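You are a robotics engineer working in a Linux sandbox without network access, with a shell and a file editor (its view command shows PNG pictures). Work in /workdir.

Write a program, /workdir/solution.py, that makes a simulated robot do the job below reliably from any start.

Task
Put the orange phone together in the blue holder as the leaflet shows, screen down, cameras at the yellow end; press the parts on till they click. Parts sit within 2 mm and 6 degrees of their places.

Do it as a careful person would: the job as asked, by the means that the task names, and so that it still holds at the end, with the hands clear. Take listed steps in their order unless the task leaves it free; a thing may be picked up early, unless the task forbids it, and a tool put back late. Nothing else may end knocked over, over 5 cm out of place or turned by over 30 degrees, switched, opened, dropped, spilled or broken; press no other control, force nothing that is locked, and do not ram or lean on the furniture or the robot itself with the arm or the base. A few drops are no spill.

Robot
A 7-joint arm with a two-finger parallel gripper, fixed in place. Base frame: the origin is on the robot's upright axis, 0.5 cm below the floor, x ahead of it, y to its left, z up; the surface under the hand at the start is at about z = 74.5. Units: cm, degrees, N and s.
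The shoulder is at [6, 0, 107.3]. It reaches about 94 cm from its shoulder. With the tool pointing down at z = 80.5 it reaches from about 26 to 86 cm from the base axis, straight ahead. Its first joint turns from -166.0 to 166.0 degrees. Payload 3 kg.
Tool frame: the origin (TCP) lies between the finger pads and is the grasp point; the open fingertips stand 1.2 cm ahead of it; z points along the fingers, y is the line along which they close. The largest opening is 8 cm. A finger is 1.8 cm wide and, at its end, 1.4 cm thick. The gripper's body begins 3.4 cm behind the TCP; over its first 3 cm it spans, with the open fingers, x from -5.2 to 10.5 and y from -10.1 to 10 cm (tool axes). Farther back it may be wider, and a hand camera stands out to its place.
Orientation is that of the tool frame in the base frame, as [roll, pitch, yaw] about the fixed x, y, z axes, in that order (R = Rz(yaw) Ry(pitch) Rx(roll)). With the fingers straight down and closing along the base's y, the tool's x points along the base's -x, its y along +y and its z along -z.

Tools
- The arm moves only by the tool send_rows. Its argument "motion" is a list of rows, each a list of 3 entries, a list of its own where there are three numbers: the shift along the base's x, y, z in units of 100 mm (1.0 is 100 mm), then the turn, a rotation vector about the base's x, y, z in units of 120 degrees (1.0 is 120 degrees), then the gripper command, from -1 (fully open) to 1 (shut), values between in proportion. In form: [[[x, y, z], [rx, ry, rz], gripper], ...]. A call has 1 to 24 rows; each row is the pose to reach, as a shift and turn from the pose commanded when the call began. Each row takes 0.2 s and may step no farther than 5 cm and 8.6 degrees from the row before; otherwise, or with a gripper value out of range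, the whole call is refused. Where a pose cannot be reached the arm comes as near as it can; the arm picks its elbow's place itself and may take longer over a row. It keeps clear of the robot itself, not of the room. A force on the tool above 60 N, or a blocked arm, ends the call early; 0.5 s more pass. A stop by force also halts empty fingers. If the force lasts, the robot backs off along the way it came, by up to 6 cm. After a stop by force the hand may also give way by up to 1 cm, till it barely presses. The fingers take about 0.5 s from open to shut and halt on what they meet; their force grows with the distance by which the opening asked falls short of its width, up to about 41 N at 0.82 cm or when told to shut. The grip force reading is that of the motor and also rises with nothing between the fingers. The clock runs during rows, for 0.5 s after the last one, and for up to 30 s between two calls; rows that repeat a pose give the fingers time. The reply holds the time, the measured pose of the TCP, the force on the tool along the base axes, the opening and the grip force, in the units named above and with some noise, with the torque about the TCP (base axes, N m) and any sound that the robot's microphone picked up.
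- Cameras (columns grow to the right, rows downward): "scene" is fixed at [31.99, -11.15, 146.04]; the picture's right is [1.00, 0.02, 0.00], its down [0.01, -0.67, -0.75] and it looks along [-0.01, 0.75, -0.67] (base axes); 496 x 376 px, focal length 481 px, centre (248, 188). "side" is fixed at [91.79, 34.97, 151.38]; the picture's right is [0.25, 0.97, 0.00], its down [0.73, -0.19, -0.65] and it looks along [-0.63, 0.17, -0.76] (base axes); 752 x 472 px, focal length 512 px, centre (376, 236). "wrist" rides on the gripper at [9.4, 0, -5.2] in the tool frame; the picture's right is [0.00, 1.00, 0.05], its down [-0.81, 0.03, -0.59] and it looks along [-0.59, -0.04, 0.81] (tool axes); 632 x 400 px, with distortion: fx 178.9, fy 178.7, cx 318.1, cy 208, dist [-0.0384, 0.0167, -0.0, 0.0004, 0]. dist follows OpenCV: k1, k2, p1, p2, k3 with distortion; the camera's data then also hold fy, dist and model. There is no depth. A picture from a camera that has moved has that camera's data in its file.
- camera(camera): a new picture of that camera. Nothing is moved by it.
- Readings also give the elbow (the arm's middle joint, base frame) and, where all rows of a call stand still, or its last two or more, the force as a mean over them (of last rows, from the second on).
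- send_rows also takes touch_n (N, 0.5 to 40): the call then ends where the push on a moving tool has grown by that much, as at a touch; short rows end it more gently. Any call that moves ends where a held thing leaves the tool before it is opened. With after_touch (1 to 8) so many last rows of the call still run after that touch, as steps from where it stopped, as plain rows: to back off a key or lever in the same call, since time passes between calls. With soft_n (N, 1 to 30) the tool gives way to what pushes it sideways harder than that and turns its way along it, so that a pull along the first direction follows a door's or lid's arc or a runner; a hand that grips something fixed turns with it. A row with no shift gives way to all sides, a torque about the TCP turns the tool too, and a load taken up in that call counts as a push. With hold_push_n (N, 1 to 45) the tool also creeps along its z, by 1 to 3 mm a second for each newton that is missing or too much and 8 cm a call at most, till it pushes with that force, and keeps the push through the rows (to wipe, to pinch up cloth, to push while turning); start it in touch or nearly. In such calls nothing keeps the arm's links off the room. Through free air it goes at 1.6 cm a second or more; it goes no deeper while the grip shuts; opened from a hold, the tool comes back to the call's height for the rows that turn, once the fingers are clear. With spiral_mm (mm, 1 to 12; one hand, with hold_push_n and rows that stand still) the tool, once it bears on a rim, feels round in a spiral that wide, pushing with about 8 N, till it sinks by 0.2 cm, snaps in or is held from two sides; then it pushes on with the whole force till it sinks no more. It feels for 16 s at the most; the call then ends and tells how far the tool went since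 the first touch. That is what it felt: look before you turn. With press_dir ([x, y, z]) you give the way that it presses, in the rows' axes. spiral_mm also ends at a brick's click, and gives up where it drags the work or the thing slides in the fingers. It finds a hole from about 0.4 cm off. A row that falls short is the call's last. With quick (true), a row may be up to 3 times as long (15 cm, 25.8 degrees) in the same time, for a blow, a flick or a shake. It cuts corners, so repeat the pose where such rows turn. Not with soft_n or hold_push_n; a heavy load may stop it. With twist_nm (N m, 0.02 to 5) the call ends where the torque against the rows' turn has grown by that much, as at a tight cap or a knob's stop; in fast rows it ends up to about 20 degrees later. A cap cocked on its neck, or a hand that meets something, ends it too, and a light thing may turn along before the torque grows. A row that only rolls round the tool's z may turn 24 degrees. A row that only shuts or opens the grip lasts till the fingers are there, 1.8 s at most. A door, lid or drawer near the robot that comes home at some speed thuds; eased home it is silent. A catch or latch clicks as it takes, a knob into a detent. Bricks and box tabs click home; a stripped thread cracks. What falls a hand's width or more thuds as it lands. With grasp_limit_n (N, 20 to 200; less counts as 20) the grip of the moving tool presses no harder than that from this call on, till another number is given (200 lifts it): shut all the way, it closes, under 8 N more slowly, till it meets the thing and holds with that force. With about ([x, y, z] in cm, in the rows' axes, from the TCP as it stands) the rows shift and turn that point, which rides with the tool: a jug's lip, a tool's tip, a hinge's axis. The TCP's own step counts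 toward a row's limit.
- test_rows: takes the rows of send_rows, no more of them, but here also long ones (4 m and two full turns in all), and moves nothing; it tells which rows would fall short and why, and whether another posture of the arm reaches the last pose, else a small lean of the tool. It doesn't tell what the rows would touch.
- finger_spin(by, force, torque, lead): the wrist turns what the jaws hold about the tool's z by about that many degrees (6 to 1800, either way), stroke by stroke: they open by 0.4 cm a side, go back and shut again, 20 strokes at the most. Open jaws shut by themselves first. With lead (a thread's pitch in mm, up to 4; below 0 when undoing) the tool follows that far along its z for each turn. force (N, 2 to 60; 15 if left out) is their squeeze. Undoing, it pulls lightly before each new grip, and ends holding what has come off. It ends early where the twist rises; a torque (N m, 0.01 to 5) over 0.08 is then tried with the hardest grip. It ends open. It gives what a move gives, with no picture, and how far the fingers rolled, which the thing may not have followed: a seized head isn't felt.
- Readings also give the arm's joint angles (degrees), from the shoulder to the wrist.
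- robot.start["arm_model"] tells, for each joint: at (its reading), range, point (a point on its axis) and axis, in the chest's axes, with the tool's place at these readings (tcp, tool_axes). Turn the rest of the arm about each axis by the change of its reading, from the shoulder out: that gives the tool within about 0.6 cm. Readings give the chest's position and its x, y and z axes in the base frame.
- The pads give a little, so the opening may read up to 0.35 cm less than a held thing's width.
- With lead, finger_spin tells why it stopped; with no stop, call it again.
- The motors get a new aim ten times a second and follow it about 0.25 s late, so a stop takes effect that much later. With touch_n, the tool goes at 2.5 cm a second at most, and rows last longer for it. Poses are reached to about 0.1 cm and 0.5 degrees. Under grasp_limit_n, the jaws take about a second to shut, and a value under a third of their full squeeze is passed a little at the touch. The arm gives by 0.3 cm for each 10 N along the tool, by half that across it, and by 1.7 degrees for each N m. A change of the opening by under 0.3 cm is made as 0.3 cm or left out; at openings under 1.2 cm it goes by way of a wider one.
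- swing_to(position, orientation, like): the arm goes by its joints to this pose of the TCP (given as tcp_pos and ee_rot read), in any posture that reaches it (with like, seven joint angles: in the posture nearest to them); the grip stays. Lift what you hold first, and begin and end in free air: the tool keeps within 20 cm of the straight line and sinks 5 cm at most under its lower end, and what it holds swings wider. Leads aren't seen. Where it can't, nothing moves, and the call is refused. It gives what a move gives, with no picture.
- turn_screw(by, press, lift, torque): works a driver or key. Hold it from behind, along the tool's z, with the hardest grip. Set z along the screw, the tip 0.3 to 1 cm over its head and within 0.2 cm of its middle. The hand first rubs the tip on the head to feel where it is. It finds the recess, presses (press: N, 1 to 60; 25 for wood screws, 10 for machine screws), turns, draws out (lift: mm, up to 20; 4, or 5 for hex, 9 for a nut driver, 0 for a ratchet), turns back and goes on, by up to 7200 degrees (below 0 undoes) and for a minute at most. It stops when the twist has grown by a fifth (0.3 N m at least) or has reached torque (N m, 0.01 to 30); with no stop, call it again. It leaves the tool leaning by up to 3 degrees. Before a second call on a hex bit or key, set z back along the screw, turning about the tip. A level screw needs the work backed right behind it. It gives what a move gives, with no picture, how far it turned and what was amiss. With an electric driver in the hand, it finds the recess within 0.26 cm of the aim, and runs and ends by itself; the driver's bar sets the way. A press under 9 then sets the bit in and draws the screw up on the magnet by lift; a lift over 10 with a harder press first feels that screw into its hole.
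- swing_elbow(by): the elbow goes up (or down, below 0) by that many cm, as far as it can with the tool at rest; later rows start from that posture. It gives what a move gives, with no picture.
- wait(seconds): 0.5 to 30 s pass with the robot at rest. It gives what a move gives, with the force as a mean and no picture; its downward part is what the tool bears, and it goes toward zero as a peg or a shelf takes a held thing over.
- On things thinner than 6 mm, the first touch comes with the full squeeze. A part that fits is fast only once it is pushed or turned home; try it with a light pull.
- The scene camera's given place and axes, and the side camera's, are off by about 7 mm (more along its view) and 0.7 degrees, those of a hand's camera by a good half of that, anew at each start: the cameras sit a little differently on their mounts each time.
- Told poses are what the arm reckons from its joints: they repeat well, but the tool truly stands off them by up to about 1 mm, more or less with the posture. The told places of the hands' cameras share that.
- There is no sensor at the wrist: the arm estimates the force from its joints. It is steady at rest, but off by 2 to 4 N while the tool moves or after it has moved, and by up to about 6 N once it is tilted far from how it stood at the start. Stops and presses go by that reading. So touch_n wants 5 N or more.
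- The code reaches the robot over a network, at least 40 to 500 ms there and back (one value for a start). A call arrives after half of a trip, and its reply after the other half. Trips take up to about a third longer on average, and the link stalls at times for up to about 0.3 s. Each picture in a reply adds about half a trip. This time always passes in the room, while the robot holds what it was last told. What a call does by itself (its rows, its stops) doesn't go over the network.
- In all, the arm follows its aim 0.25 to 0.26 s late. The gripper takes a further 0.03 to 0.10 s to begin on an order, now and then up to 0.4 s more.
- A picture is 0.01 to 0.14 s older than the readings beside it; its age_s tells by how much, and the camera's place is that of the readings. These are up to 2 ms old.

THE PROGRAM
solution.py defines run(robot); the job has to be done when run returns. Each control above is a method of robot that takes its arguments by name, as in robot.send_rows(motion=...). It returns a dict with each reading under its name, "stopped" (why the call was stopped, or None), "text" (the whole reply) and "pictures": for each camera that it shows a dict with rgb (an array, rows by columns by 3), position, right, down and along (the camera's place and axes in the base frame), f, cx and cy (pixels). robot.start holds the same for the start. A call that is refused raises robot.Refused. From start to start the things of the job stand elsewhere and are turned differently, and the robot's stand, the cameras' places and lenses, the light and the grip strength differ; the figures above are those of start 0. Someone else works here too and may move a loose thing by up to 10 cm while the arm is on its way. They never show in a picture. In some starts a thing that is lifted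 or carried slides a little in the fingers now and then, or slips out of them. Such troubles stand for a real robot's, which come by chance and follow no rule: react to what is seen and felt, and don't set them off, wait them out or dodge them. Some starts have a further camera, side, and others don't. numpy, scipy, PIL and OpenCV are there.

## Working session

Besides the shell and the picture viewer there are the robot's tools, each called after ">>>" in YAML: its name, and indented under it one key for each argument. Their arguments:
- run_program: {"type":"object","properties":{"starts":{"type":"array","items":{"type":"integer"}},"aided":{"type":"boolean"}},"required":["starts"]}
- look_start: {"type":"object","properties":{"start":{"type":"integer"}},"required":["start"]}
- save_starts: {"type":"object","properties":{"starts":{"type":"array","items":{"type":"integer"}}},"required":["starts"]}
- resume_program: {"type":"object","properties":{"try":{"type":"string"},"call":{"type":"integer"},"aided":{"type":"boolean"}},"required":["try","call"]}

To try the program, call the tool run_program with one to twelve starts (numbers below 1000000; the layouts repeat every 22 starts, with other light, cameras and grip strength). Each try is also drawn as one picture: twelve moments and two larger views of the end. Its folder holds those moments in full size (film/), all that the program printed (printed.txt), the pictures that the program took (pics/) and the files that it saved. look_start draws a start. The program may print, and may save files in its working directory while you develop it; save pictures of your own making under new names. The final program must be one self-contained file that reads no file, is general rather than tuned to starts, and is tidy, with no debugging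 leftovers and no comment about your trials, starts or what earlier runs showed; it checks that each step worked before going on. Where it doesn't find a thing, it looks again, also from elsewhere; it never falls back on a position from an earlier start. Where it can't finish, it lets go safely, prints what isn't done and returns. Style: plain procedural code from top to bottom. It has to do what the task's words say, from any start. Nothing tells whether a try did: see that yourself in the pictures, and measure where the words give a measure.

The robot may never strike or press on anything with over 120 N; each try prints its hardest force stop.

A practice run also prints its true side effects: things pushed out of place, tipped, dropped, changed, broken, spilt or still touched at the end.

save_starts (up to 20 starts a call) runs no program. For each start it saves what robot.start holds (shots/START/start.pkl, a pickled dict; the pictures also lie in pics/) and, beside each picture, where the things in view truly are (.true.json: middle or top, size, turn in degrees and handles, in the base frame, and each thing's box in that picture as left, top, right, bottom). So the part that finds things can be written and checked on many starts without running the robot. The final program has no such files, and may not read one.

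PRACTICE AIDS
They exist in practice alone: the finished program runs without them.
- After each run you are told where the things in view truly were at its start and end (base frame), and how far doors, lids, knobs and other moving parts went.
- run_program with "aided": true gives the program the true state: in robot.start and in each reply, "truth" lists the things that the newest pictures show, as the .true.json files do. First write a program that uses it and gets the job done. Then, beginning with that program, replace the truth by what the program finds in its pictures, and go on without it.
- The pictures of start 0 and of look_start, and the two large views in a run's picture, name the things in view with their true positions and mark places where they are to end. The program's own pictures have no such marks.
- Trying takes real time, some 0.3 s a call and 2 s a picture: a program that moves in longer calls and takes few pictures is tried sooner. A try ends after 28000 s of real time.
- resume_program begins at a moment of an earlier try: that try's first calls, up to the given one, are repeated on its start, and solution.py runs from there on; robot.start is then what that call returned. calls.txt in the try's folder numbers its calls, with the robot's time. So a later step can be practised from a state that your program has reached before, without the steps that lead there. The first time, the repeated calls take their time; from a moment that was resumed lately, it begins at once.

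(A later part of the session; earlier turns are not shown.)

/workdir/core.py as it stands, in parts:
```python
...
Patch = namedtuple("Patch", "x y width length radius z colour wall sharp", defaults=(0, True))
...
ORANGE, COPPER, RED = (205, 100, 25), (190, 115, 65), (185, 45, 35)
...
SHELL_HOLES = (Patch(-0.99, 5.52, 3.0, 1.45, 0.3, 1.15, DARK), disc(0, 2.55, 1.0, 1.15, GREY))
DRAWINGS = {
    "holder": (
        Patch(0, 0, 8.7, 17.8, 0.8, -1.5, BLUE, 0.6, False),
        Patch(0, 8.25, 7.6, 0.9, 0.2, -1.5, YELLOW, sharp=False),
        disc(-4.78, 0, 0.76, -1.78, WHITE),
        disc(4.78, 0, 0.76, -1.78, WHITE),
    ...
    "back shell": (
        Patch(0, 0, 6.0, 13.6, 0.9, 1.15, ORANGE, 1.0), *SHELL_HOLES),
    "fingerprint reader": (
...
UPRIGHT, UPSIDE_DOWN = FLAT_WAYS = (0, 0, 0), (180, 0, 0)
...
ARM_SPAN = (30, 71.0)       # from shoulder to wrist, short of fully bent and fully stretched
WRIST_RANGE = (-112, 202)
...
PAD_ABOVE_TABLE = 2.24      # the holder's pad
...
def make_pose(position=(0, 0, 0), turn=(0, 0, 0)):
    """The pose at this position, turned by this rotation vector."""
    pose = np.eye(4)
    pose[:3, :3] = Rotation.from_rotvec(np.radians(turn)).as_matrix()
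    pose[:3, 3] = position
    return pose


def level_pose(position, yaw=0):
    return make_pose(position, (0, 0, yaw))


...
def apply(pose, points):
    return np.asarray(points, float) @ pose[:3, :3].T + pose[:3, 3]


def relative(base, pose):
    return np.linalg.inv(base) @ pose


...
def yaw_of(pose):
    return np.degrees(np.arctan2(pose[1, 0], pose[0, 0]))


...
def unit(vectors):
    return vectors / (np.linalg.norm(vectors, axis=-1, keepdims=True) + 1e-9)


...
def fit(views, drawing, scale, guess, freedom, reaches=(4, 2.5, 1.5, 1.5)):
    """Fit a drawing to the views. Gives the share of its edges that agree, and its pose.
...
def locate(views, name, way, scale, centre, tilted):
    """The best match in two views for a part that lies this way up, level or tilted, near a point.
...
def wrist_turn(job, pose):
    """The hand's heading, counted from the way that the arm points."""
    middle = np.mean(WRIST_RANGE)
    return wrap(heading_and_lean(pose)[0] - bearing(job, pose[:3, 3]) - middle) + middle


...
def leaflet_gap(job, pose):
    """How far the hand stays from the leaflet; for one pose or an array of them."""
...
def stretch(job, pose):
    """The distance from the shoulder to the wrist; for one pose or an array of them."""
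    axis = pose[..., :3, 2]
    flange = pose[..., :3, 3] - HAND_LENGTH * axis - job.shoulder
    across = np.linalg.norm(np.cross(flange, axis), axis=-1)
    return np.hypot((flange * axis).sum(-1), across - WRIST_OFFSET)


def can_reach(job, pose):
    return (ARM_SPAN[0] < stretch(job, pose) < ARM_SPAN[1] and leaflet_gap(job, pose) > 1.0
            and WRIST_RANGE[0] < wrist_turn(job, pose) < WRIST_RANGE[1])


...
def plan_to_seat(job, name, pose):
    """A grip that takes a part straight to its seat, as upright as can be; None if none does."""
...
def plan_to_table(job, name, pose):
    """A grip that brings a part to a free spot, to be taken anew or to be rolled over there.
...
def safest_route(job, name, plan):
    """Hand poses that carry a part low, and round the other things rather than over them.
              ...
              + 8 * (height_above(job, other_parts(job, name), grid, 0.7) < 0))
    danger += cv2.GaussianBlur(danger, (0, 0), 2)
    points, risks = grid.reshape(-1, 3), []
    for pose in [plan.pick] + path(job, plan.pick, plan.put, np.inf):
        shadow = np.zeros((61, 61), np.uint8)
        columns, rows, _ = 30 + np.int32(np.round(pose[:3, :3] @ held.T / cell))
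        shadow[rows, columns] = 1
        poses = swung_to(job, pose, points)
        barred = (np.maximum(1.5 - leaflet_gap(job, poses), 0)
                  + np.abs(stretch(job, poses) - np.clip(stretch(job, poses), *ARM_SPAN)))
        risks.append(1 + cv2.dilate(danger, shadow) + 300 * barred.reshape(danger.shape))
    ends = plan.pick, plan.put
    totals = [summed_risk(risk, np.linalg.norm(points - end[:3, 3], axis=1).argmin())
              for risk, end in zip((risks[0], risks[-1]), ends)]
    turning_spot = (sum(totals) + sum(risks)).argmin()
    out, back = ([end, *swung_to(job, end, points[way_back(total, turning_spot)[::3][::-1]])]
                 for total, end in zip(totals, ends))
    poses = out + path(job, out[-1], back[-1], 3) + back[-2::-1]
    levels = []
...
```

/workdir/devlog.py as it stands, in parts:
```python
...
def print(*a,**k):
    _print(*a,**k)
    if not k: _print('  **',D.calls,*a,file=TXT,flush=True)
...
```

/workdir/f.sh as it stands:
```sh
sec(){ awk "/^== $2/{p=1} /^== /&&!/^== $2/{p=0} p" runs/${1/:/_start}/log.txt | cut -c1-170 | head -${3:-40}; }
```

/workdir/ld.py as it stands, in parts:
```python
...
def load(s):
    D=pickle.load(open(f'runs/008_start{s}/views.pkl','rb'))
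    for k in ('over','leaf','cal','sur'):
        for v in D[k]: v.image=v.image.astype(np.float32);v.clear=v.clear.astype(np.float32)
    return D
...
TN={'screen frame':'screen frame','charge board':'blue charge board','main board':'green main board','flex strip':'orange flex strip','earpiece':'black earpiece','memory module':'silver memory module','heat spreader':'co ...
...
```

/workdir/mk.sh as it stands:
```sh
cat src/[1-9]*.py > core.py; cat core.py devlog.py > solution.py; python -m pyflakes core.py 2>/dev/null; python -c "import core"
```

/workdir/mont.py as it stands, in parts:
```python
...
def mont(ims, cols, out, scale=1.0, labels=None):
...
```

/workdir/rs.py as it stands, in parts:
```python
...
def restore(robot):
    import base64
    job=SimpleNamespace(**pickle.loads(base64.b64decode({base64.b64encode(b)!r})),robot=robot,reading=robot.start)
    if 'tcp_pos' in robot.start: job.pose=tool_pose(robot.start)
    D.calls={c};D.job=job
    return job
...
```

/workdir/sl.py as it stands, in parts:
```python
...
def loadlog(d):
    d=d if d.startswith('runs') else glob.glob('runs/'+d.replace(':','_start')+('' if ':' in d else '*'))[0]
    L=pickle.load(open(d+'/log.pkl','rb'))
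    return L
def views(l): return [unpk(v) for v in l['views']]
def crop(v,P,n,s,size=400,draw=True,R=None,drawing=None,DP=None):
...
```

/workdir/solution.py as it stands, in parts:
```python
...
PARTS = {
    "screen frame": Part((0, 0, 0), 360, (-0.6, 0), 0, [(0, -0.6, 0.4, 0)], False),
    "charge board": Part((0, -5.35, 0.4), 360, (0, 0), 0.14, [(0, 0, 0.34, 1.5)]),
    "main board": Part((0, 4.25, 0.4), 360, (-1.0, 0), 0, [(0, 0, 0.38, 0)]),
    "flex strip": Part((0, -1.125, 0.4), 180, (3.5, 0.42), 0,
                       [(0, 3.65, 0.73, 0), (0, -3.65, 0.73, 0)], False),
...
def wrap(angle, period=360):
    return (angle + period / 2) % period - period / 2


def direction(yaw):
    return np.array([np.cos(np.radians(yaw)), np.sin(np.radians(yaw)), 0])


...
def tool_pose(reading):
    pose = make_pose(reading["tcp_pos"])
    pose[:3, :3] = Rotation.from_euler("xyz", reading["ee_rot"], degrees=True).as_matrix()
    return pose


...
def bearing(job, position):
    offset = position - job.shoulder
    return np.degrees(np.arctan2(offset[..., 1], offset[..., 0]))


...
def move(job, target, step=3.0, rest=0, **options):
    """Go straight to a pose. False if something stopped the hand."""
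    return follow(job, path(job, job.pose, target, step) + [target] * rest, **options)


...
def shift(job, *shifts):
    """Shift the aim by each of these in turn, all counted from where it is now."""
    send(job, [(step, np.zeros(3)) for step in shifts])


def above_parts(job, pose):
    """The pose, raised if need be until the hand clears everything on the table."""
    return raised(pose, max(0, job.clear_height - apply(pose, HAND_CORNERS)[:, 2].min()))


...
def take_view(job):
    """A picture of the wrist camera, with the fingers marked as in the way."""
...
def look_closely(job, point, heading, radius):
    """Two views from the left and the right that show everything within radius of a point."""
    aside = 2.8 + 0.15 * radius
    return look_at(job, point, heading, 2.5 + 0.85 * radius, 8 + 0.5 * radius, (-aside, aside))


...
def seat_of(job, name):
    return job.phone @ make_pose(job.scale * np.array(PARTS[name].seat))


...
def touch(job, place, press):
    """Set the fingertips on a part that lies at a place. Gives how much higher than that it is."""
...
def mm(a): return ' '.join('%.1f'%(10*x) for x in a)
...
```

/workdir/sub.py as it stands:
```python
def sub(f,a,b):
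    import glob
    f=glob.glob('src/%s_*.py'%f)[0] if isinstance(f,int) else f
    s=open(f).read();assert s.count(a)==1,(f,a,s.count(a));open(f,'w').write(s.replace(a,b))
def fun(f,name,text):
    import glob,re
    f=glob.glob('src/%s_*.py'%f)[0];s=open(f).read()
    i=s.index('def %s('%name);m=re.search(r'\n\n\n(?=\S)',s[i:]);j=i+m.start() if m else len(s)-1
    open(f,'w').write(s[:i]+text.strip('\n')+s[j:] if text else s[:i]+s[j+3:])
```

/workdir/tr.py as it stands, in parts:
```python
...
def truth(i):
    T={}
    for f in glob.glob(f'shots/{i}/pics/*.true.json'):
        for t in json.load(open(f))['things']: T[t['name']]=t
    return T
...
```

View /workdir/v/a.png

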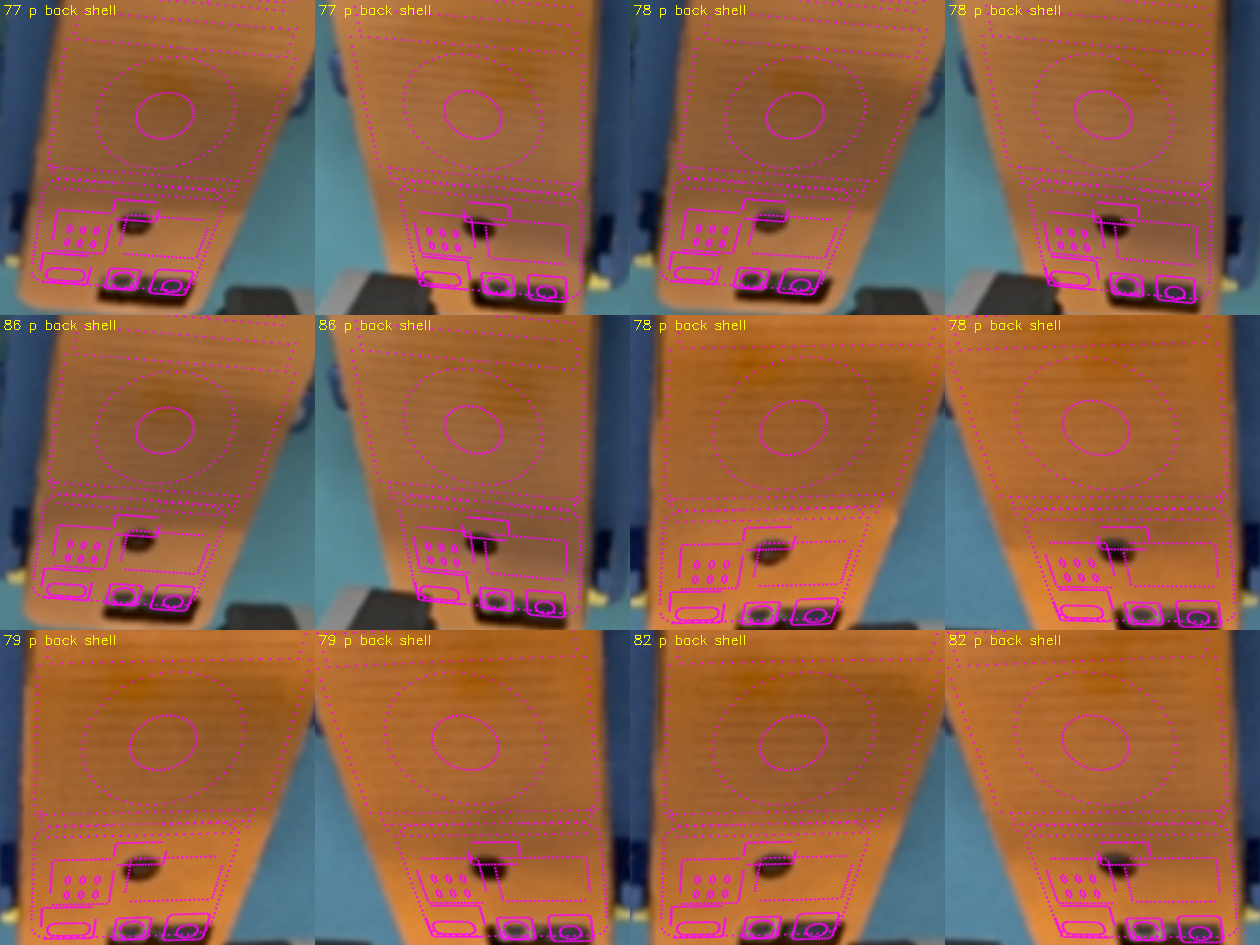

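```bash
cd /workdir && cat > t21.py <<'E'
from sl import *
ims=[];lab=[]
for r,I in (('035:63',(77,86)),('035:51',(78,))):
    L=loadlog(r)
    for i in I:
        l=L[i];V=views(l);m,c,P=locate(V,'back shell',UPRIGHT,l['scale'],l['pose'][:3,3],False)
        d=relative(l['pose'],P);print(r,i,round(m,2),round(c,2),(10*d[:3,3]).round(1),round(yaw_of(d),1))
        for y in (-.3,-.15,0,.15,.3):
            q,Q=fit(V,DRAWINGS['back shell'],l['scale'],l['pose']@make_pose((0,y,0.1)),(0.3,0.3,0.3,1,1,6));d=relative(l['pose'],Q);print('   ',y,round(q,2),(10*d[:3,3]).round(1),round(yaw_of(d),1))
        for v in V: ims.append(crop(v,P,'back shell',l['scale'],420,R=7));lab.append(r+str(i))
mont(ims,3,'v/a.png',1,lab)
E
python t21.py
```

```text
035:63 77 0.99 0.73 [ 0.2  2.7 -0.7] -1.0
    -0.3 0.54 [ 0.1 -2.  -0.8] -1.0
    -0.15 0.52 [ 0.2 -1.4  0.4] -1.0
    0 0.52 [ 0.2 -1.4  0.4] -1.1
    0.15 0.58 [ 0.2  2.7 -0.7] -1.0
    0.3 0.59 [ 0.2  2.7 -0.7] -1.0
035:63 86 1.0 0.73 [-0.1 -1.5  0.7] 0.1
    -0.3 0.56 [-0.2 -2.  -0.5] 0.2
    -0.15 0.56 [-0.1 -1.5  0.7] 0.0
    0 0.56 [-0.1 -1.5  0.7] 0.0
    0.15 0.63 [-0.1  3.1 -0.4] 0.1
    0.3 0.64 [-0.1  3.1 -0.5] 0.1
035:51 78 1.13 0.72 [ 0.3 -2.6  0.2] -0.7
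    -0.3 0.57 [ 0.3 -2.6  0.2] -0.7
    -0.15 0.72 [ 0.3 -0.2 -0.3] -0.8
    0 0.69 [ 0.4  1.2 -0.6] -0.8
    0.15 0.69 [ 0.4  1.2 -0.6] -0.8
    0.3 0.69 [ 0.4  1.2 -0.6] -0.8
```

View /workdir/v/a.png

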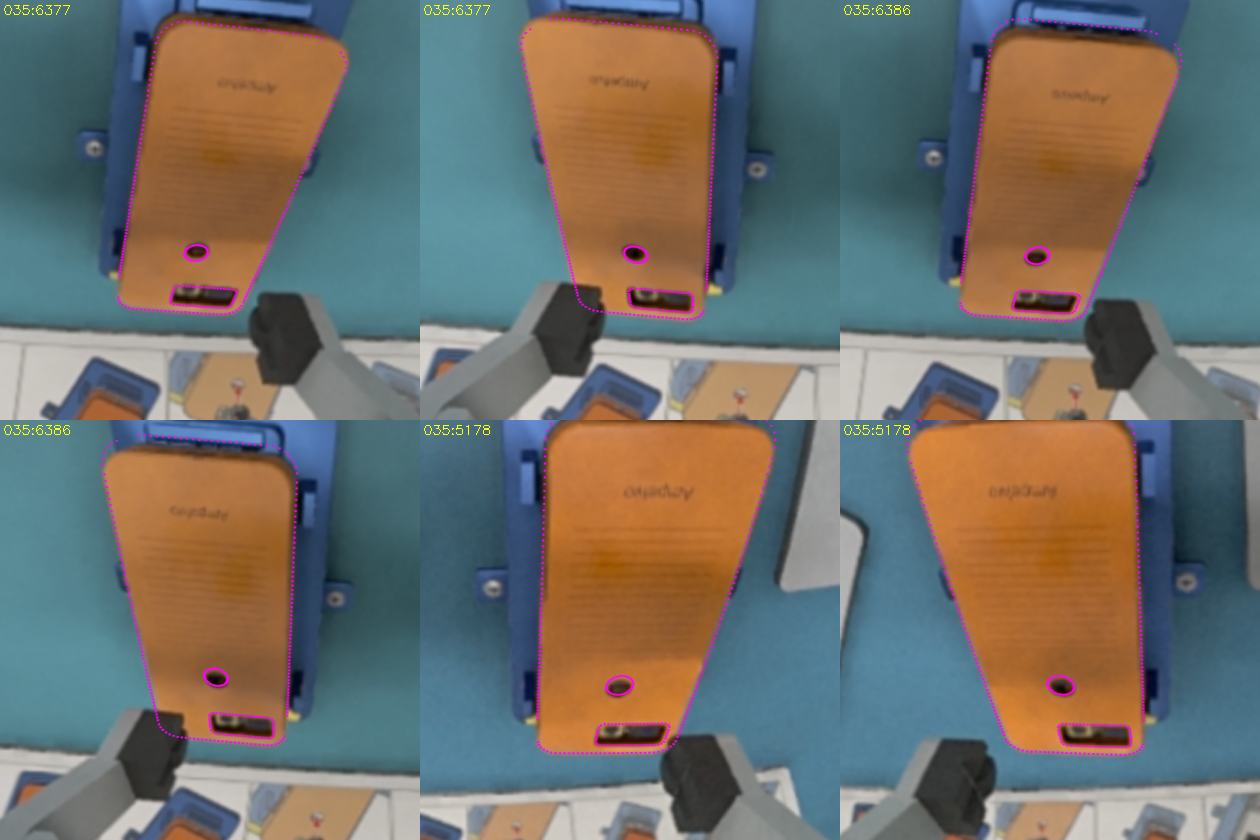

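```bash
cd /workdir && sed -n 14,43p src/1_head.py; cat > t21.py <<'E'
from sl import *
import core
cv2.setNumThreads(1)
S=[]
for d in sorted(glob.glob('runs/035*/log.pkl')):
    L=pickle.load(open(d,'rb'));h=0
    for i,l in enumerate(L):
        if l['tag']=='h back shell': h=1
        if l['tag']=='p back shell' and h: S.append((d[14:16]+':%d'%i,l['scale'],views(l),l['pose']));h=0
for d in sorted(glob.glob('runs/030*/log.pkl')):
    for i,l in enumerate(pickle.load(open(d,'rb'))):
        if l['tag']=='l back shell' and TN['back shell'] in l['truth']:
            t=l['truth'][TN['back shell']];S.append(('T'+d[14:16]+':%d'%i,l['scale'],views(l),level_pose((*t['centre'][:2],t['foot_top_z'][0]),t['yaw'])))
pickle.dump(S,open('/tmp/shell.pkl','wb'))
E
python t21.py; cat > t22.py <<'E'
from sl import *
import core
cv2.setNumThreads(1)
S=pickle.load(open('/tmp/shell.pkl','rb'))
D0=DRAWINGS['back shell'];dk=tuple(int(.8*c) for c in ORANGE)
VAR=eval(sys.argv[1])
out={s[0]:'' for s in S}
for D in VAR:
    core.DRAWINGS['back shell']=D
    for f in (core.drawing_of,core.templates,core.face_model): f.cache_clear()
    for n,s,V,T in S:
        m,c,P=core.locate(V,'back shell',UPRIGHT,s,T[:3,3],False);d=relative(T,P)
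        out[n]+=' | %.2f %.2f %5.1f %5.1f %5.1f %5.1f'%(m,c,*(10*d[:3,3]),yaw_of(d))
for n,o in out.items(): print(n.ljust(7),o)
E
time python t22.py "[D0,(Patch(0,0,6.0,13.6,.9,1.15,dk,1.0),Patch(0,0,5.94,13.54,.87,1.15,ORANGE),*SHELL_HOLES)]"
```

```text
from scipy.spatial.transform import Rotation

# ---------------------------------------------------------------------------
# What the things look like
# ---------------------------------------------------------------------------
# A drawing is a list of level patches at nominal size, painted in order; the first is the
# outline. x runs across the phone, y toward its camera end, z up from the part's underside.
# A patch with a wall is the top of a block that high. Only sharp patches are used to measure.

Patch = namedtuple("Patch", "x y width length radius z colour wall sharp", defaults=(0, True))

BLACK, DARK, GREY, STEEL, WHITE = ((v, v, v) for v in (25, 50, 100, 140, 205))
GREEN, BLUE, NAVY = (50, 105, 60), (40, 70, 135), (25, 30, 75)
GOLD, YELLOW, AMBER = (190, 155, 70), (205, 175, 25), (200, 135, 20)
ORANGE, COPPER, RED = (205, 100, 25), (190, 115, 65), (185, 45, 35)


def disc(x, y, diameter, z, colour, wall=0, sharp=True):
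    return Patch(x, y, diameter, diameter, diameter / 2, z, colour, wall, sharp)


def socket(x, y, width, length):
    """A socket of the main board: bright rim, dark floor and gold contact."""
    return [Patch(x, y, width + 0.3, length + 0.3, 0, 0.3, STEEL, sharp=False),
            Patch(x, y, width + 0.1, length + 0.1, 0, 0.24, DARK, sharp=False),
            Patch(x, y, 0.58 * width, 0.16, 0, 0.24, GOLD)]


SHELL_HOLES = (Patch(-0.99, 5.52, 3.0, 1.45, 0.3, 1.15, DARK), disc(0, 2.55, 1.0, 1.15, GREY))

46:80    | 1.06 0.74   0.2   1.3  -0.2  -0.1 | 1.09 0.76   0.2  -0.4   0.3  -0.1
48:75    | 1.04 0.78   0.2  -0.6   0.2   0.0 | 1.05 0.79   0.2  -0.7   0.3   0.0
50:80    | 1.10 0.72   0.2  -2.0   0.2  -0.2 | 1.11 0.75   0.2  -0.8   0.1  -0.2
51:78    | 1.13 0.72   0.3  -2.6   0.2  -0.7 | 1.19 0.79   0.3  -0.3  -0.1  -0.8
54:84    | 1.08 0.72  -0.1  -0.2   0.0   0.2 | 1.08 0.74   0.0   0.4   0.2   0.2
56:84    | 1.00 0.72   0.3  -1.8   0.8  -0.3 | 1.03 0.77   0.2   0.2   0.4  -0.1
58:87    | 1.00 0.73   0.2  -1.2   0.7   0.1 | 1.04 0.79   0.1   0.1   0.5   0.3
63:77    | 0.99 0.73   0.2   2.7  -0.7  -1.0 | 1.04 0.76   0.3   0.6  -0.1  -1.0
63:86    | 1.00 0.73  -0.1  -1.5   0.7   0.1 | 1.07 0.79   0.0   0.8   0.2   0.1
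64:81    | 1.14 0.74  -0.1  -2.2   0.1   0.6 | 1.16 0.76   0.0  -1.7   0.1   0.6
T27:64   | 1.34 0.80   0.0  -0.3  -0.8   0.5 | 1.33 0.81  -0.0  -0.3  -0.6   0.5
T30:113  | 1.52 0.88   0.3   2.2  -0.5   0.8 | 1.50 0.86   0.2   2.3  -0.4   0.8
T30:115  | 0.73 0.65  -1.0   1.4  -0.6  -0.7 | 0.84 0.77  -1.3  -0.7   0.1  -0.1
T33:68   | 1.08 0.75   0.2  -0.2  -0.2   0.2 | 1.08 0.77  -0.0  -0.3   0.1   0.1
T38:64   | 1.16 0.79   0.1   0.3  -0.4  -0.6 | 1.15 0.79   0.1   0.2  -0.2  -0.5
T39:64   | 1.30 0.82  -0.0   0.7  -0.9  -0.2 | 1.27 0.80  -0.2   0.7  -0.7  -0.2
T40:66   | 1.30 0.80   0.6   0.6  -1.4  -0.1 | 1.24 0.73   0.6   0.6  -1.3  -0.1
T43:74   | 1.51 0.83   0.2  -0.8   0.3  -0.1 | 1.47 0.80   0.1  -0.7   0.5  -0.0
T43:76   | 0.73 0.67  -0.4   1.5  -0.3  -0.2 | 0.80 0.74  -0.4   1.2  -0.1  -0.1
T45:72   | 1.12 0.75   0.8   1.4  -0.1   0.1 | 1.00 0.75   0.9   1.4   0.4   0.0
real	0m31.226s
user	0m22.102s
sys	0m0.434s
```

```bash
cd /workdir && . ./f.sh; for s in 46 48 50 58 64; do sec 035:$s back | grep -E 'hand|letgo|seat' | cut -c1-75 | tr '\n' ' '; echo; done; python t22.py "[(Patch(0,0,6.0,13.6,.9,1.15,tuple(int(k*c) for c in ORANGE),w),Patch(0,0,6-e,13.6-e,.9,1.15,ORANGE),*SHELL_HOLES) for k,w,e in((.9,1,.06),(.8,.8,.06),(.9,1,.05))]"
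```

```text
  hand 79  | 0.90 y-0.5 r-0.2 | 0.87 y-0.2 r-0.3 (70.15 28.78 78.82) -76.0    letgo 671 0.0 0.4 -0.4 [-0.8, 2.1, 3.6]   seat back shell: 1.06/0.74 0.2 1.3 -0.2 -0.1 
  hand 74  | 0.94 y-0.9 r0.1 | 0.92 y-0.8 r-0.1 (67.02 11.67 78.12) -91.4    letgo 613 -0.0 0.0 -0.2 [-0.3, -0.9, 0.5]   seat back shell: 1.05/0.78 0.2 -0.6 0.2 0.0 
  letgo 649 0.1 0.5 -0.2 [-0.4, -0.6, 0.2]   hand 79  | 0.60 y-0.0 r0.5 | 0.55 y0.2 r0.4 (43.28 70.70 78.79) -39.4    letgo 674 0.2 0.9 0.2 [1.9, 2.7, 1.2]   seat back shell: 1.10/0.72 0.2 -2.0 0.2 -0.2   seat back shell: 1.11/0.75 0.1 0.4 -0.1 -1.2 
  hand 86  | 0.97 y-0.2 r-0.3 | 0.84 y-0.7 r-0.5 (59.78 41.13 77.55) -55.1    letgo 681 -0.5 0.9 -0.5 [-0.9, -0.5, 4.0]   seat back shell: 1.00/0.73 0.2 -1.2 0.7 0.0 
  letgo 647 0.6 -1.0 0.3 [-0.3, -0.5, 3.0]   hand 80  | 0.94 y-1.3 r0.4 | 0.97 y-1.4 r0.5 (26.19 66.80 78.39) -36.4    letgo 672 -0.1 0.5 -0.2 [1.2, 1.1, 4.5]   seat back shell: 1.14/0.75 -0.1 -2.2 0.1 0.6   seat back shell: 1.15/0.77 0.0 0.5 -0.4 0.3 
46:80    | 1.09 0.76   0.2  -0.4   0.3  -0.1 | 1.09 0.76   0.2  -0.5   0.3  -0.1 | 1.10 0.76   0.2  -0.4   0.3  -0.1
48:75    | 1.05 0.80   0.2  -0.7   0.3   0.0 | 1.05 0.79   0.2  -0.9   0.3   0.1 | 1.05 0.80   0.2  -0.7   0.3   0.0
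50:80    | 1.10 0.74   0.2  -0.9   0.1  -0.2 | 1.12 0.75   0.2  -1.1   0.2  -0.3 | 1.11 0.74   0.2  -0.8   0.1  -0.3
51:78    | 1.19 0.79   0.3  -0.3  -0.1  -0.8 | 1.19 0.78   0.3  -0.4  -0.1  -0.9 | 1.19 0.79   0.3  -0.3  -0.2  -0.8
54:84    | 1.08 0.75   0.0   0.5   0.2   0.2 | 1.08 0.74   0.1   0.2   0.2   0.2 | 1.07 0.74   0.0   0.5   0.1   0.2
56:84    | 1.03 0.78   0.2   0.1   0.4  -0.1 | 1.02 0.77   0.3   0.1   0.4  -0.1 | 1.03 0.78   0.3   0.2   0.4  -0.1
58:87    | 1.04 0.79   0.1   0.1   0.5   0.3 | 1.03 0.77   0.1   0.0   0.5   0.3 | 1.05 0.79   0.1   0.1   0.4   0.3
63:77    | 1.04 0.77   0.3   0.6  -0.1  -1.0 | 1.01 0.74   0.3   0.7  -0.1  -1.0 | 1.04 0.76   0.3   0.7  -0.1  -1.0
63:86    | 1.07 0.79   0.0   0.8   0.2   0.1 | 1.06 0.78   0.0   0.8   0.2   0.1 | 1.07 0.79   0.0   0.9   0.1   0.1
64:81    | 1.15 0.76   0.0  -1.7   0.2   0.6 | 1.15 0.76  -0.0  -1.6   0.1   0.6 | 1.16 0.76   0.0  -1.6   0.1   0.6
T27:64   | 1.32 0.79  -0.0  -0.3  -0.6   0.5 | 1.33 0.80  -0.1  -0.5  -0.6   0.5 | 1.32 0.79  -0.0  -0.3  -0.7   0.5
T30:113  | 1.48 0.85   0.3   2.3  -0.4   0.8 | 1.42 0.79   0.2   2.3  -0.4   0.9 | 1.48 0.85   0.3   2.3  -0.4   0.8
T30:115  | 0.84 0.76  -1.3  -0.6   0.1  -0.1 | 0.84 0.76  -1.3  -0.8   0.1  -0.0 | 0.85 0.77  -1.3  -0.6   0.0  -0.1
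T33:68   | 1.04 0.74   0.0  -0.3   0.1   0.1 | 1.08 0.77  -0.0  -0.4   0.1   0.2 | 1.05 0.74   0.0  -0.2   0.0   0.2
T38:64   | 1.14 0.78   0.1   0.2  -0.2  -0.5 | 1.16 0.79   0.1   0.0  -0.2  -0.6 | 1.14 0.78   0.1   0.2  -0.2  -0.5
T39:64   | 1.24 0.76  -0.2   0.7  -0.8  -0.2 | 1.28 0.80  -0.2   0.4  -0.7  -0.2 | 1.24 0.77  -0.2   0.7  -0.8  -0.2
T40:66   | 1.23 0.73   0.6   0.6  -1.3  -0.1 | 1.25 0.74   0.6   0.4  -1.3  -0.1 | 1.23 0.73   0.6   0.6  -1.3  -0.1
T43:74   | 1.46 0.79   0.2  -0.7   0.4  -0.0 | 1.43 0.76  -0.1  -0.6   0.6  -0.1 | 1.47 0.79   0.2  -0.7   0.4  -0.0
T43:76   | 0.79 0.74  -0.4   1.1  -0.1  -0.1 | 0.80 0.75  -0.4   1.1  -0.1  -0.1 | 0.80 0.74  -0.4   1.2  -0.1  -0.1
T45:72   | 0.96 0.73   0.8   1.5   0.3   0.2 | 1.00 0.75   0.8   1.2   0.4   0.1 | 0.96 0.73   0.8   1.5   0.3   0.2
```

```bash
cd /workdir && cat sub.py && python - <<'E'
from sub import *
sub(1,'''        Patch(0, 0, 6.0, 13.6, 0.9, 1.15, ORANGE, 1.0), *SHELL_HOLES),''','''        Patch(0, 0, 6.0, 13.6, 0.9, 1.15, RUST, 1.0),
        Patch(0, 0, 5.94, 13.54, 0.87, 1.15, ORANGE), *SHELL_HOLES),''')
sub(1,'ORANGE, COPPER, RED = (205, 100, 25), (190, 115, 65), (185, 45, 35)','ORANGE, RUST, COPPER, RED = (205, 100, 25), (164, 80, 20), (190, 115, 65), (185, 45, 35)')
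E
grep -n -E '^(694|695|696)\b' runs/035_start54/calls.txt | cut -c1-600; cat > t23.py <<'E'
from sl import *
d='runs/035_start54';L=loadlog(d);S=pickle.load(open(d+'/states.pkl','rb'));j=SimpleNamespace(**pickle.loads(S['back shell'][1]))
n='back shell';P=L[80]['pose'];j.places[n]=P
import core
core.free_spot=lambda job,r:apply(job.holder,(0,-13-r,-job.scale*PAD_ABOVE_TABLE))
plan=plan_to_seat(j,n,P);print(plan is None)
for dx,dy in ((0,0),(0,-3),(3,0),(-3,0)):
  core.free_spot=lambda job,r:apply(job.holder,(dx,dy-13-r,-job.scale*PAD_ABOVE_TABLE))
  plan=core.plan_to_table(j,n,P)
  print(dx,dy,plan.put[:3,3].round(1),'%.0f %.1f'%(wrist_turn(j,plan.put),stretch(j,plan.put)))
for p in safest_route(j,n,plan)[::3]: print(p[:3,3].round(1),'%.0f %.0f %.1f'%(yaw_of(p),wrist_turn(j,p),stretch(j,p)),p[:3,2].round(2))
print(j.shoulder)
E
python t23.py; python - <<'E'
import pickle,glob
s=pickle.load(open(sorted(glob.glob('/workdir/shots/*/start.pkl'))[0],'rb'));print(s['arm_model'])
E
```

```text
def sub(f,a,b):
    import glob
    f=glob.glob('src/%s_*.py'%f)[0] if isinstance(f,int) else f
    s=open(f).read();assert s.count(a)==1,(f,a,s.count(a));open(f,'w').write(s.replace(a,b))
def fun(f,name,text):
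    import glob,re
    f=glob.glob('src/%s_*.py'%f)[0];s=open(f).read()
    i=s.index('def %s('%name);m=re.search(r'\n\n\n(?=\S)',s[i:]);j=i+m.start() if m else len(s)-1
    open(f,'w').write(s[:i]+text.strip('\n')+s[j:] if text else s[:i]+s[j+3:])
694:694 967.8 s send_rows
695:695 969.9 s send_rows
696:696 972.1 s send_rows
True
0 0 [33.4 36.8 75.2] -17 33.3
0 -3 [30.9 35.  75.2] -18 30.9
3 0 [35.1 34.4 75.2] -14 32.6
-3 0 [31.6 39.2 75.2] -21 34.2
[30.9 79.4 78.1] -165 -57 70.6 [ 0.48  0.13 -0.87]
[30.7 76.3 78.1] -165 -57 67.7 [ 0.48  0.13 -0.87]
[30.7 71.8 78.1] -166 -57 63.5 [ 0.49  0.12 -0.87]
[30.7 67.3 78.1] -168 -57 59.4 [ 0.49  0.11 -0.87]
[30.7 62.8 78.1] -169 -57 55.3 [ 0.49  0.1  -0.87]
[30.7 58.3 78.1] -170 -57 51.3 [ 0.49  0.08 -0.87]
[30.7 53.8 78.1] -172 -57 47.3 [ 0.5   0.07 -0.87]
[30.7 49.3 78.2] -174 -57 43.4 [ 0.5   0.05 -0.87]
[30.7 49.3 78.2] -160 -44 42.0 [ 0.45  0.16 -0.88]
[30.7 49.3 78.2] -147 -30 41.0 [ 0.4   0.27 -0.88]
[31.7 47.8 78.1] -139 -21 39.6 [ 0.38  0.33 -0.87]
[31.7 43.3 78.1] -141 -21 36.0 [ 0.39  0.31 -0.87]
[31.6 39.2 78.1] -144 -21 32.8 [ 0.4   0.29 -0.87]
[  6.02   0.   107.3 ]
{'at': [60.67, -3.14, 0.12, 133.02, 0.0, 50.11, 60.77], 'range': [[-164.0, 164.0], [-99.0, 99.0], [-164.0, 164.0], [6.0, 174.0], [-164.0, 164.0], [-33.0, 179.0], [-209.0, 119.0]], 'point': [[6.0, 0.0, 0.0], [6.0, 0.0, 0.0], [5.15, -1.51, 31.55], [9.17, 5.68, 32.0], [26.13, 36.02, 13.71], [26.13, 36.02, 13.71], [30.43, 43.7, 3.02]], 'axis': [[0.0, 0.0, 1.0], [-0.8718, 0.4898, 0.0], [-0.0269, -0.0478, 0.9985], [-0.8728, 0.488, -0.0001], [0.3746, 0.6698, -0.6412], [-0.8728, 0.488, -0.0001], [0.0001, 0.0001, -1.0]], 'slides': [False, False, False, False, False, False, False], 'tcp': [30.43, 43.7, -6.98], 'tool_axes': [[-1.0, -0.0002, -0.0001], [-0.0002, 1.0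, 0.0001], [0.0001, 0.0001, -1.0]]}
```

```bash
cd /workdir && python - <<'E'
from sub import *
fun(5,'can_reach','''
def overreach(job, pose):
    """By how much a pose is too far for the arm or too near; for one pose or an array of them.

    The wrist bends back only so far, so a hand that leans outward can't come as near.
    """
    outward = (unit((pose[..., :3, 3] - job.shoulder)[..., :2]) * pose[..., :2, 2]).sum(-1)
    span, least = stretch(job, pose), np.maximum(ARM_SPAN[0], 9 + np.degrees(np.arcsin(outward)))
    return np.maximum(span - ARM_SPAN[1], least - span)


def can_reach(job, pose):
    return (overreach(job, pose) < 0 and leaflet_gap(job, pose) > 1.0
            and WRIST_RANGE[0] < wrist_turn(job, pose) < WRIST_RANGE[1])
''')
sub(7,'''        barred = (np.maximum(1.5 - leaflet_gap(job, poses), 0)
                  + np.abs(stretch(job, poses) - np.clip(stretch(job, poses), *ARM_SPAN)))
''','''        barred = np.maximum(1.5 - leaflet_gap(job, poses), overreach(job, poses)).clip(0)
''')
E
sh mk.sh; python t23.py | head -22; cat mr.sh rs.py; cat /tmp/t20.log; ls runs/*/survey.pkl | wc -l
```

```text
True
0 0 [32.6 39.9 75.2] -65 38.6
0 -3 [30.2 38.2 75.2] -67 36.2
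3 0 [37.9 32.7 75.2] 35 33.7
-3 0 [30.8 42.3 75.2] -69 40.1
[30.9 79.4 78.1] -165 -57 70.6 [ 0.48  0.13 -0.87]
[30.8 76.4 78.1] -165 -57 67.8 [ 0.48  0.13 -0.87]
[30.8 71.9 78.1] -166 -57 63.6 [ 0.49  0.12 -0.87]
[30.8 67.4 78.1] -168 -57 59.5 [ 0.49  0.11 -0.87]
[30.8 62.9 78.1] -169 -57 55.4 [ 0.49  0.1  -0.87]
[30.8 58.4 78.1] -170 -57 51.4 [ 0.49  0.08 -0.87]
[30.8 56.9 78.1] -178 -65 51.1 [ 0.5   0.01 -0.87]
[30.3 53.9 78.1] 177 -69 48.8 [ 0.5  -0.02 -0.87]
[30.8 49.4 78.1] 175 -69 45.1 [ 0.5  -0.05 -0.87]
[30.8 44.9 78.1] 173 -69 41.3 [ 0.5  -0.06 -0.87]
[  6.02   0.   107.3 ]
# usage: sh mr.sh run key [count]  -> solution.py that resumes and mounts count parts
sh mk.sh && python rs.py "$1" "$2" >> solution.py && cat >> solution.py <<EOT
def resume(robot):
    job=restore(robot)
    if not hasattr(job,'table'):
        job.table=job.holder[2,3]-2.24*job.scale
    if not hasattr(job,'catches'): job.catches=sum(PARTS[n].catch for n in job.mounted)
    job.holding=None;job.blocked=getattr(job,'blocked',[])
    if not hasattr(job,'posts'): job.posts=dict(job.places)
    job.posts={n:level_pose((*p[:2,3],job.table+1.55*job.scale),yaw_of(p)) for n,p in job.posts.items()}
    for name in list(PARTS)[len(job.mounted):][:${3:-1}]: mount(job,name)
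    move(job,raised(job.pose,10))
EOT
# usage: rs.py rundir partname  -> prints a prelude restoring job state
import sys,pickle,base64,glob
d=glob.glob('runs/'+sys.argv[1].replace(':','_start')+('' if ':' in sys.argv[1] else '*'))[0]
c,b=pickle.load(open(d+'/states.pkl','rb'))[int(sys.argv[2]) if sys.argv[2].isdigit() else sys.argv[2]]
print(f'''
def restore(robot):
    import base64
    job=SimpleNamespace(**pickle.loads(base64.b64decode({base64.b64encode(b)!r})),robot=robot,reading=robot.start)
    if 'tcp_pos' in robot.start: job.pose=tool_pose(robot.start)
    D.calls={c};D.job=job
    return job
''');print(d,'call',c,file=sys.stderr)
6
```

```bash
cd /workdir && python -c "
import pickle;print([k for k in pickle.load(open('runs/035_start51/states.pkl','rb')) if isinstance(k,int)])"; sh mr.sh 035:51 battery; cat >> solution.py <<'E'
def show(job,tag,names=('flex strip','battery','small camera')):
    take_view(job);f=D.truth.get('screen frame');o=tag
    for n in names:
        t=[t for m,t in D.truth.items() if all(w in m for w in n.split())]
        if t and f:
            t=t[0];m=(np.subtract(t['centre'],f['centre'])@job.phone[:3,:3]-job.scale*np.array(PARTS[n].seat))[:2]
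            o+=' | %s %s z%s %.0f/%.0f'%(n[:5],mm(m),mm(np.subtract(t['foot_top_z'],f['foot_top_z'][0]+job.scale*PARTS[n].seat[2])),wrap(t['yaw']-f['yaw'],PARTS[n].period),t['tilt'])
    print(o,job.reading['contact_force'][2],job.catches)
def resume(robot):
    job=restore(robot);job.pose=tool_pose(robot.camera(camera='wrist'))if 'tcp_pos' not in robot.start else job.pose
    job.opening=0;n='battery'
    look_closely(job,seat_of(job,n)[:3,3],yaw_of(job.phone)+90,4);show(job,'all',list(PARTS)[1:12])
    for x,y in ((0,0),(0,2),(0,-2),(1.8,0),(-1.8,0)):
        h=touch(job,seat_of(job,n),(x,y,0.56,0));print('touch',x,y,mm([h]));D.tr=''
        down = -0.3 * direction(bearing(job, job.pose[:3, 3])) - (0, 0, 1);total=np.zeros(3)
        for _ in range(7):
            felt = np.array(job.reading["contact_force"])
            step = np.clip((48 - felt[2]) / 30, 0.2, 0.5) * down + 0.008 * felt * (1, 1, 0)
            shift(job, step / 2, step);total+=step;D.tr+='(%d)'%job.catches
            if job.reading['stopped']: break
        show(job,' loaded')
        for k in range(5): shift(job,-total/5,-total/5);D.tr+='(%d)'%job.catches
        print(D.tr);move(job, above_parts(job, job.pose), step=0.7);show(job,' free')
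E
```

```text
[71, 103, 124, 159, 200, 235, 243, 280, 319, 351, 390, 431, 468, 508, 545, 716, 744, 807, 833, 871]runs/035_start51 call 504
```

>>> resume_program:
  try: "035_start51"
  call: 566
  aided: true

```text
start 51: the program ran to its end; ended at 957 s after 95 calls; force stops 1, the hardest at 60 N; side effects: the hand isn't clear of ph battery; picture: runs/036_start51/film.png
truly, at the start (base frame, cm): screen frame middle [23.5, 60.3, 76.7], turned 138.0 degrees; orange flex strip middle [52.8, 43.4, 76.6], turned -78.0 degrees; green main board middle [56.9, 51.4, 76.4], turned 70.0 degrees; blue charge board middle [46.4, 49.2, 76.5], turned 136.0 degrees; black earpiece middle [60.2, 38.9, 76.4], turned 85.0 degrees; silver memory module middle [61.2, 33.0, 76.4], turned -78.0 degrees; copper heat spreader middle [62.1, 27.0, 76.3], turned 107.0 degrees; large black camera middle [50.7, 24.8, 76.5], turned -75.0 degrees; small gold camera middle [55.4, 31.8, 76.5], turned -78.0 degrees; round vibration motor middle [56.7, 25.8, 76.4], turned -78.0 degrees; white loudspeaker middle [48.2, 36.4, 76.4], turned -78.0 degrees; yellow-edged battery middle [16.1, 70.8, 76.6], turned -31.0 degrees; charging coil middle [11.0, 61.9, 76.5], turned 139.0 degrees; orange back shell middle [3.8, 70.8, 76.7], turned -33.0 degrees; lens cover middle [49.0, 30.3, 76.4], turned 119.0 degrees; round fingerprint reader middle [53.9, 37.7, 76.4], turned -69.0 degrees
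truly, at the end (base frame, cm): screen frame middle [37.1, 60.2, 77.4], turned -41.0 degrees; orange flex strip middle [36.1, 59.5, 77.8], turned -42.0 degrees; green main board middle [40.1, 63.6, 77.5], turned -42.0 degrees; blue charge board middle [33.3, 55.9, 77.6], turned -42.0 degrees; black earpiece middle [42.3, 63.4, 77.9], turned 138.0 degrees; silver memory module middle [40.9, 62.2, 77.8], turned -42.0 degrees; copper heat spreader middle [38.9, 64.0, 77.8], turned 138.0 degrees; large black camera middle [39.6, 65.8, 77.9], turned -42.0 degrees; small gold camera middle [40.8, 64.7, 77.9], turned -42.0 degrees; round vibration motor middle [31.9, 56.8, 77.8], turned -52.0 degrees; white loudspeaker middle [34.4, 54.6, 77.9], turned -41.0 degrees; yellow-edged battery middle [36.3, 59.3, 77.8], turned -41.0 degrees; charging coil middle [11.0, 61.9, 76.5], turned 139.0 degrees; orange back shell middle [3.8, 70.8, 76.7], turned -33.0 degrees; lens cover middle [49.0, 30.3, 76.4], turned 119.0 degrees; round fingerprint reader middle [53.9, 37.7, 76.4], turned -69.0 degrees
all | charg -0.0 -0.3 z-0.3 5.7 0/0 | main  -0.0 -0.0 z-0.3 3.7 0/0 | flex  -2.9 0.1 z-0.3 8.7 -1/6 | earpi -0.9 -0.7 z0.2 5.2 0/0 | memor 0.1 0.1 z0.2 4.2 -1/0 | heat  0.1 -1.1 z0.2 4.2 0/0 | large 0.7 -0.6 z0.2 6.2 0/0 | small 0.2 -0.9 z0.2 6.2 0/0 | louds 0.2 0.3 z0.2 6.2 0/0 | vibra 0.5 -0.7 z0.2 5.2 0/0 | batte -0.0 -0.3 z0.7 6.7 0/0 -1.4 9
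touch 0 0 0.4
 loaded | flex  -2.9 0.1 z0.7 8.7 -1/1 | batte -0.0 -0.3 z-0.3 6.7 -1/1 | small 0.2 -0.9 z0.2 6.2 0/0 50.3 11
 8/2:0.3(9) 18/1:0.2(9) 25/3:0.1(9) 34/2:0.0(9) 41/1:-0.3(10) 45/1:-0.3(10) 50/-0:-0.3(11) 39/2:-0.3(11) 28/3:-0.2(11) 18/4:-0.2(11) 8/5:-0.2(11) 0/2:0.3(10)
 free | flex  -2.9 0.1 z-0.3 8.7 -1/6 | batte -0.0 -0.3 z0.7 6.7 0/0 | small 0.2 -0.9 z0.2 6.2 0/0 -1.6 10
touch 0 2 0.5
 loaded | flex  -2.9 0.1 z0.7 8.7 -1/1 | batte -0.0 -0.3 z-0.3 6.7 0/1 | small 0.2 -0.9 z0.2 6.2 0/0 48.6 11
 9/2:0.3(10) 17/1:0.2(10) 25/3:0.2(10) 33/3:0.2(10) 42/1:0.0(11) 45/1:0.0(11) 49/-1:0.0(11) 38/2:0.0(11) 29/1:0.0(11) 18/3:0.0(11) 11/1:0.0(11) 2/1:0.5(10)
 free | flex  -2.9 0.1 z-0.3 8.7 -1/6 | batte -0.0 -0.3 z0.7 6.7 0/0 | small 0.2 -0.9 z0.2 6.2 0/0 -1.4 10
touch 0 -2 0.2
 loaded | flex  -2.9 0.1 z0.7 8.7 -1/1 | batte -0.0 -0.3 z-0.3 7.7 0/1 | small 0.2 -0.9 z0.2 6.2 0/0 47.9 10
 8/0:0.0(10) 17/1:-0.1(10) 26/0:-0.1(10) 35/-1:-0.2(10) 42/-2:-0.2(10) 45/-1:-0.2(10) 48/1:-0.2(10) 40/-0:-0.2(10) 29/1:-0.1(10) 19/1:-0.1(10) 10/2:-0.1(10) -0/3:0.2(10)
 free | flex  -2.9 0.1 z-0.3 8.7 -1/6 | batte -0.0 -0.3 z0.7 6.7 0/0 | small 0.2 -0.9 z0.2 6.2 0/0 -1.9 10
touch 1.8 0 0.3
 loaded | flex  -2.9 0.1 z0.7 8.7 -2/2 | batte -0.0 -0.3 z-0.3 6.7 0/2 | small -0.5 -0.2 z0.2 6.2 -1/0 46.7 11
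 6/4:-0.1(10) 18/0:-0.2(10) 22/3:-0.6(11) 32/1:-0.6(11) 39/2:-0.6(11) 46/1:-0.6(11) 47/2:-0.6(11) 38/3:-0.6(11) 28/1:-0.6(11) 18/4:-0.6(11) 9/2:-0.4(11) -2/1:0.2(10)
 free | flex  -2.9 0.1 z-0.3 8.7 -1/6 | batte -0.7 0.5 z0.7 6.7 0/0 | small -0.5 -0.2 z0.2 6.2 -1/0 -2.7 10
touch -1.8 0 0.4
 loaded | flex  -2.9 0.1 z0.7 9.7 -1/2 | batte -0.0 -0.3 z-0.3 7.7 -1/2 | small -0.5 -0.2 z0.2 6.2 -1/0 48.4 10
 10/0:0.2(10) 18/2:-0.1(10) 26/3:-0.2(10) 35/2:-0.3(10) 42/0:-0.3(10) 46/-1:-0.4(10) 48/1:-0.4(10) 38/2:-0.3(10) 30/0:-0.3(10) 20/3:-0.2(10) 12/3:0.1(10) 3/2:0.3(10)
 free | flex  -2.9 0.1 z-0.3 8.7 -1/6 | batte -0.0 -0.3 z0.7 6.7 0/0 | small -0.5 -0.2 z0.2 6.2 -1/0 -4.2 10
```

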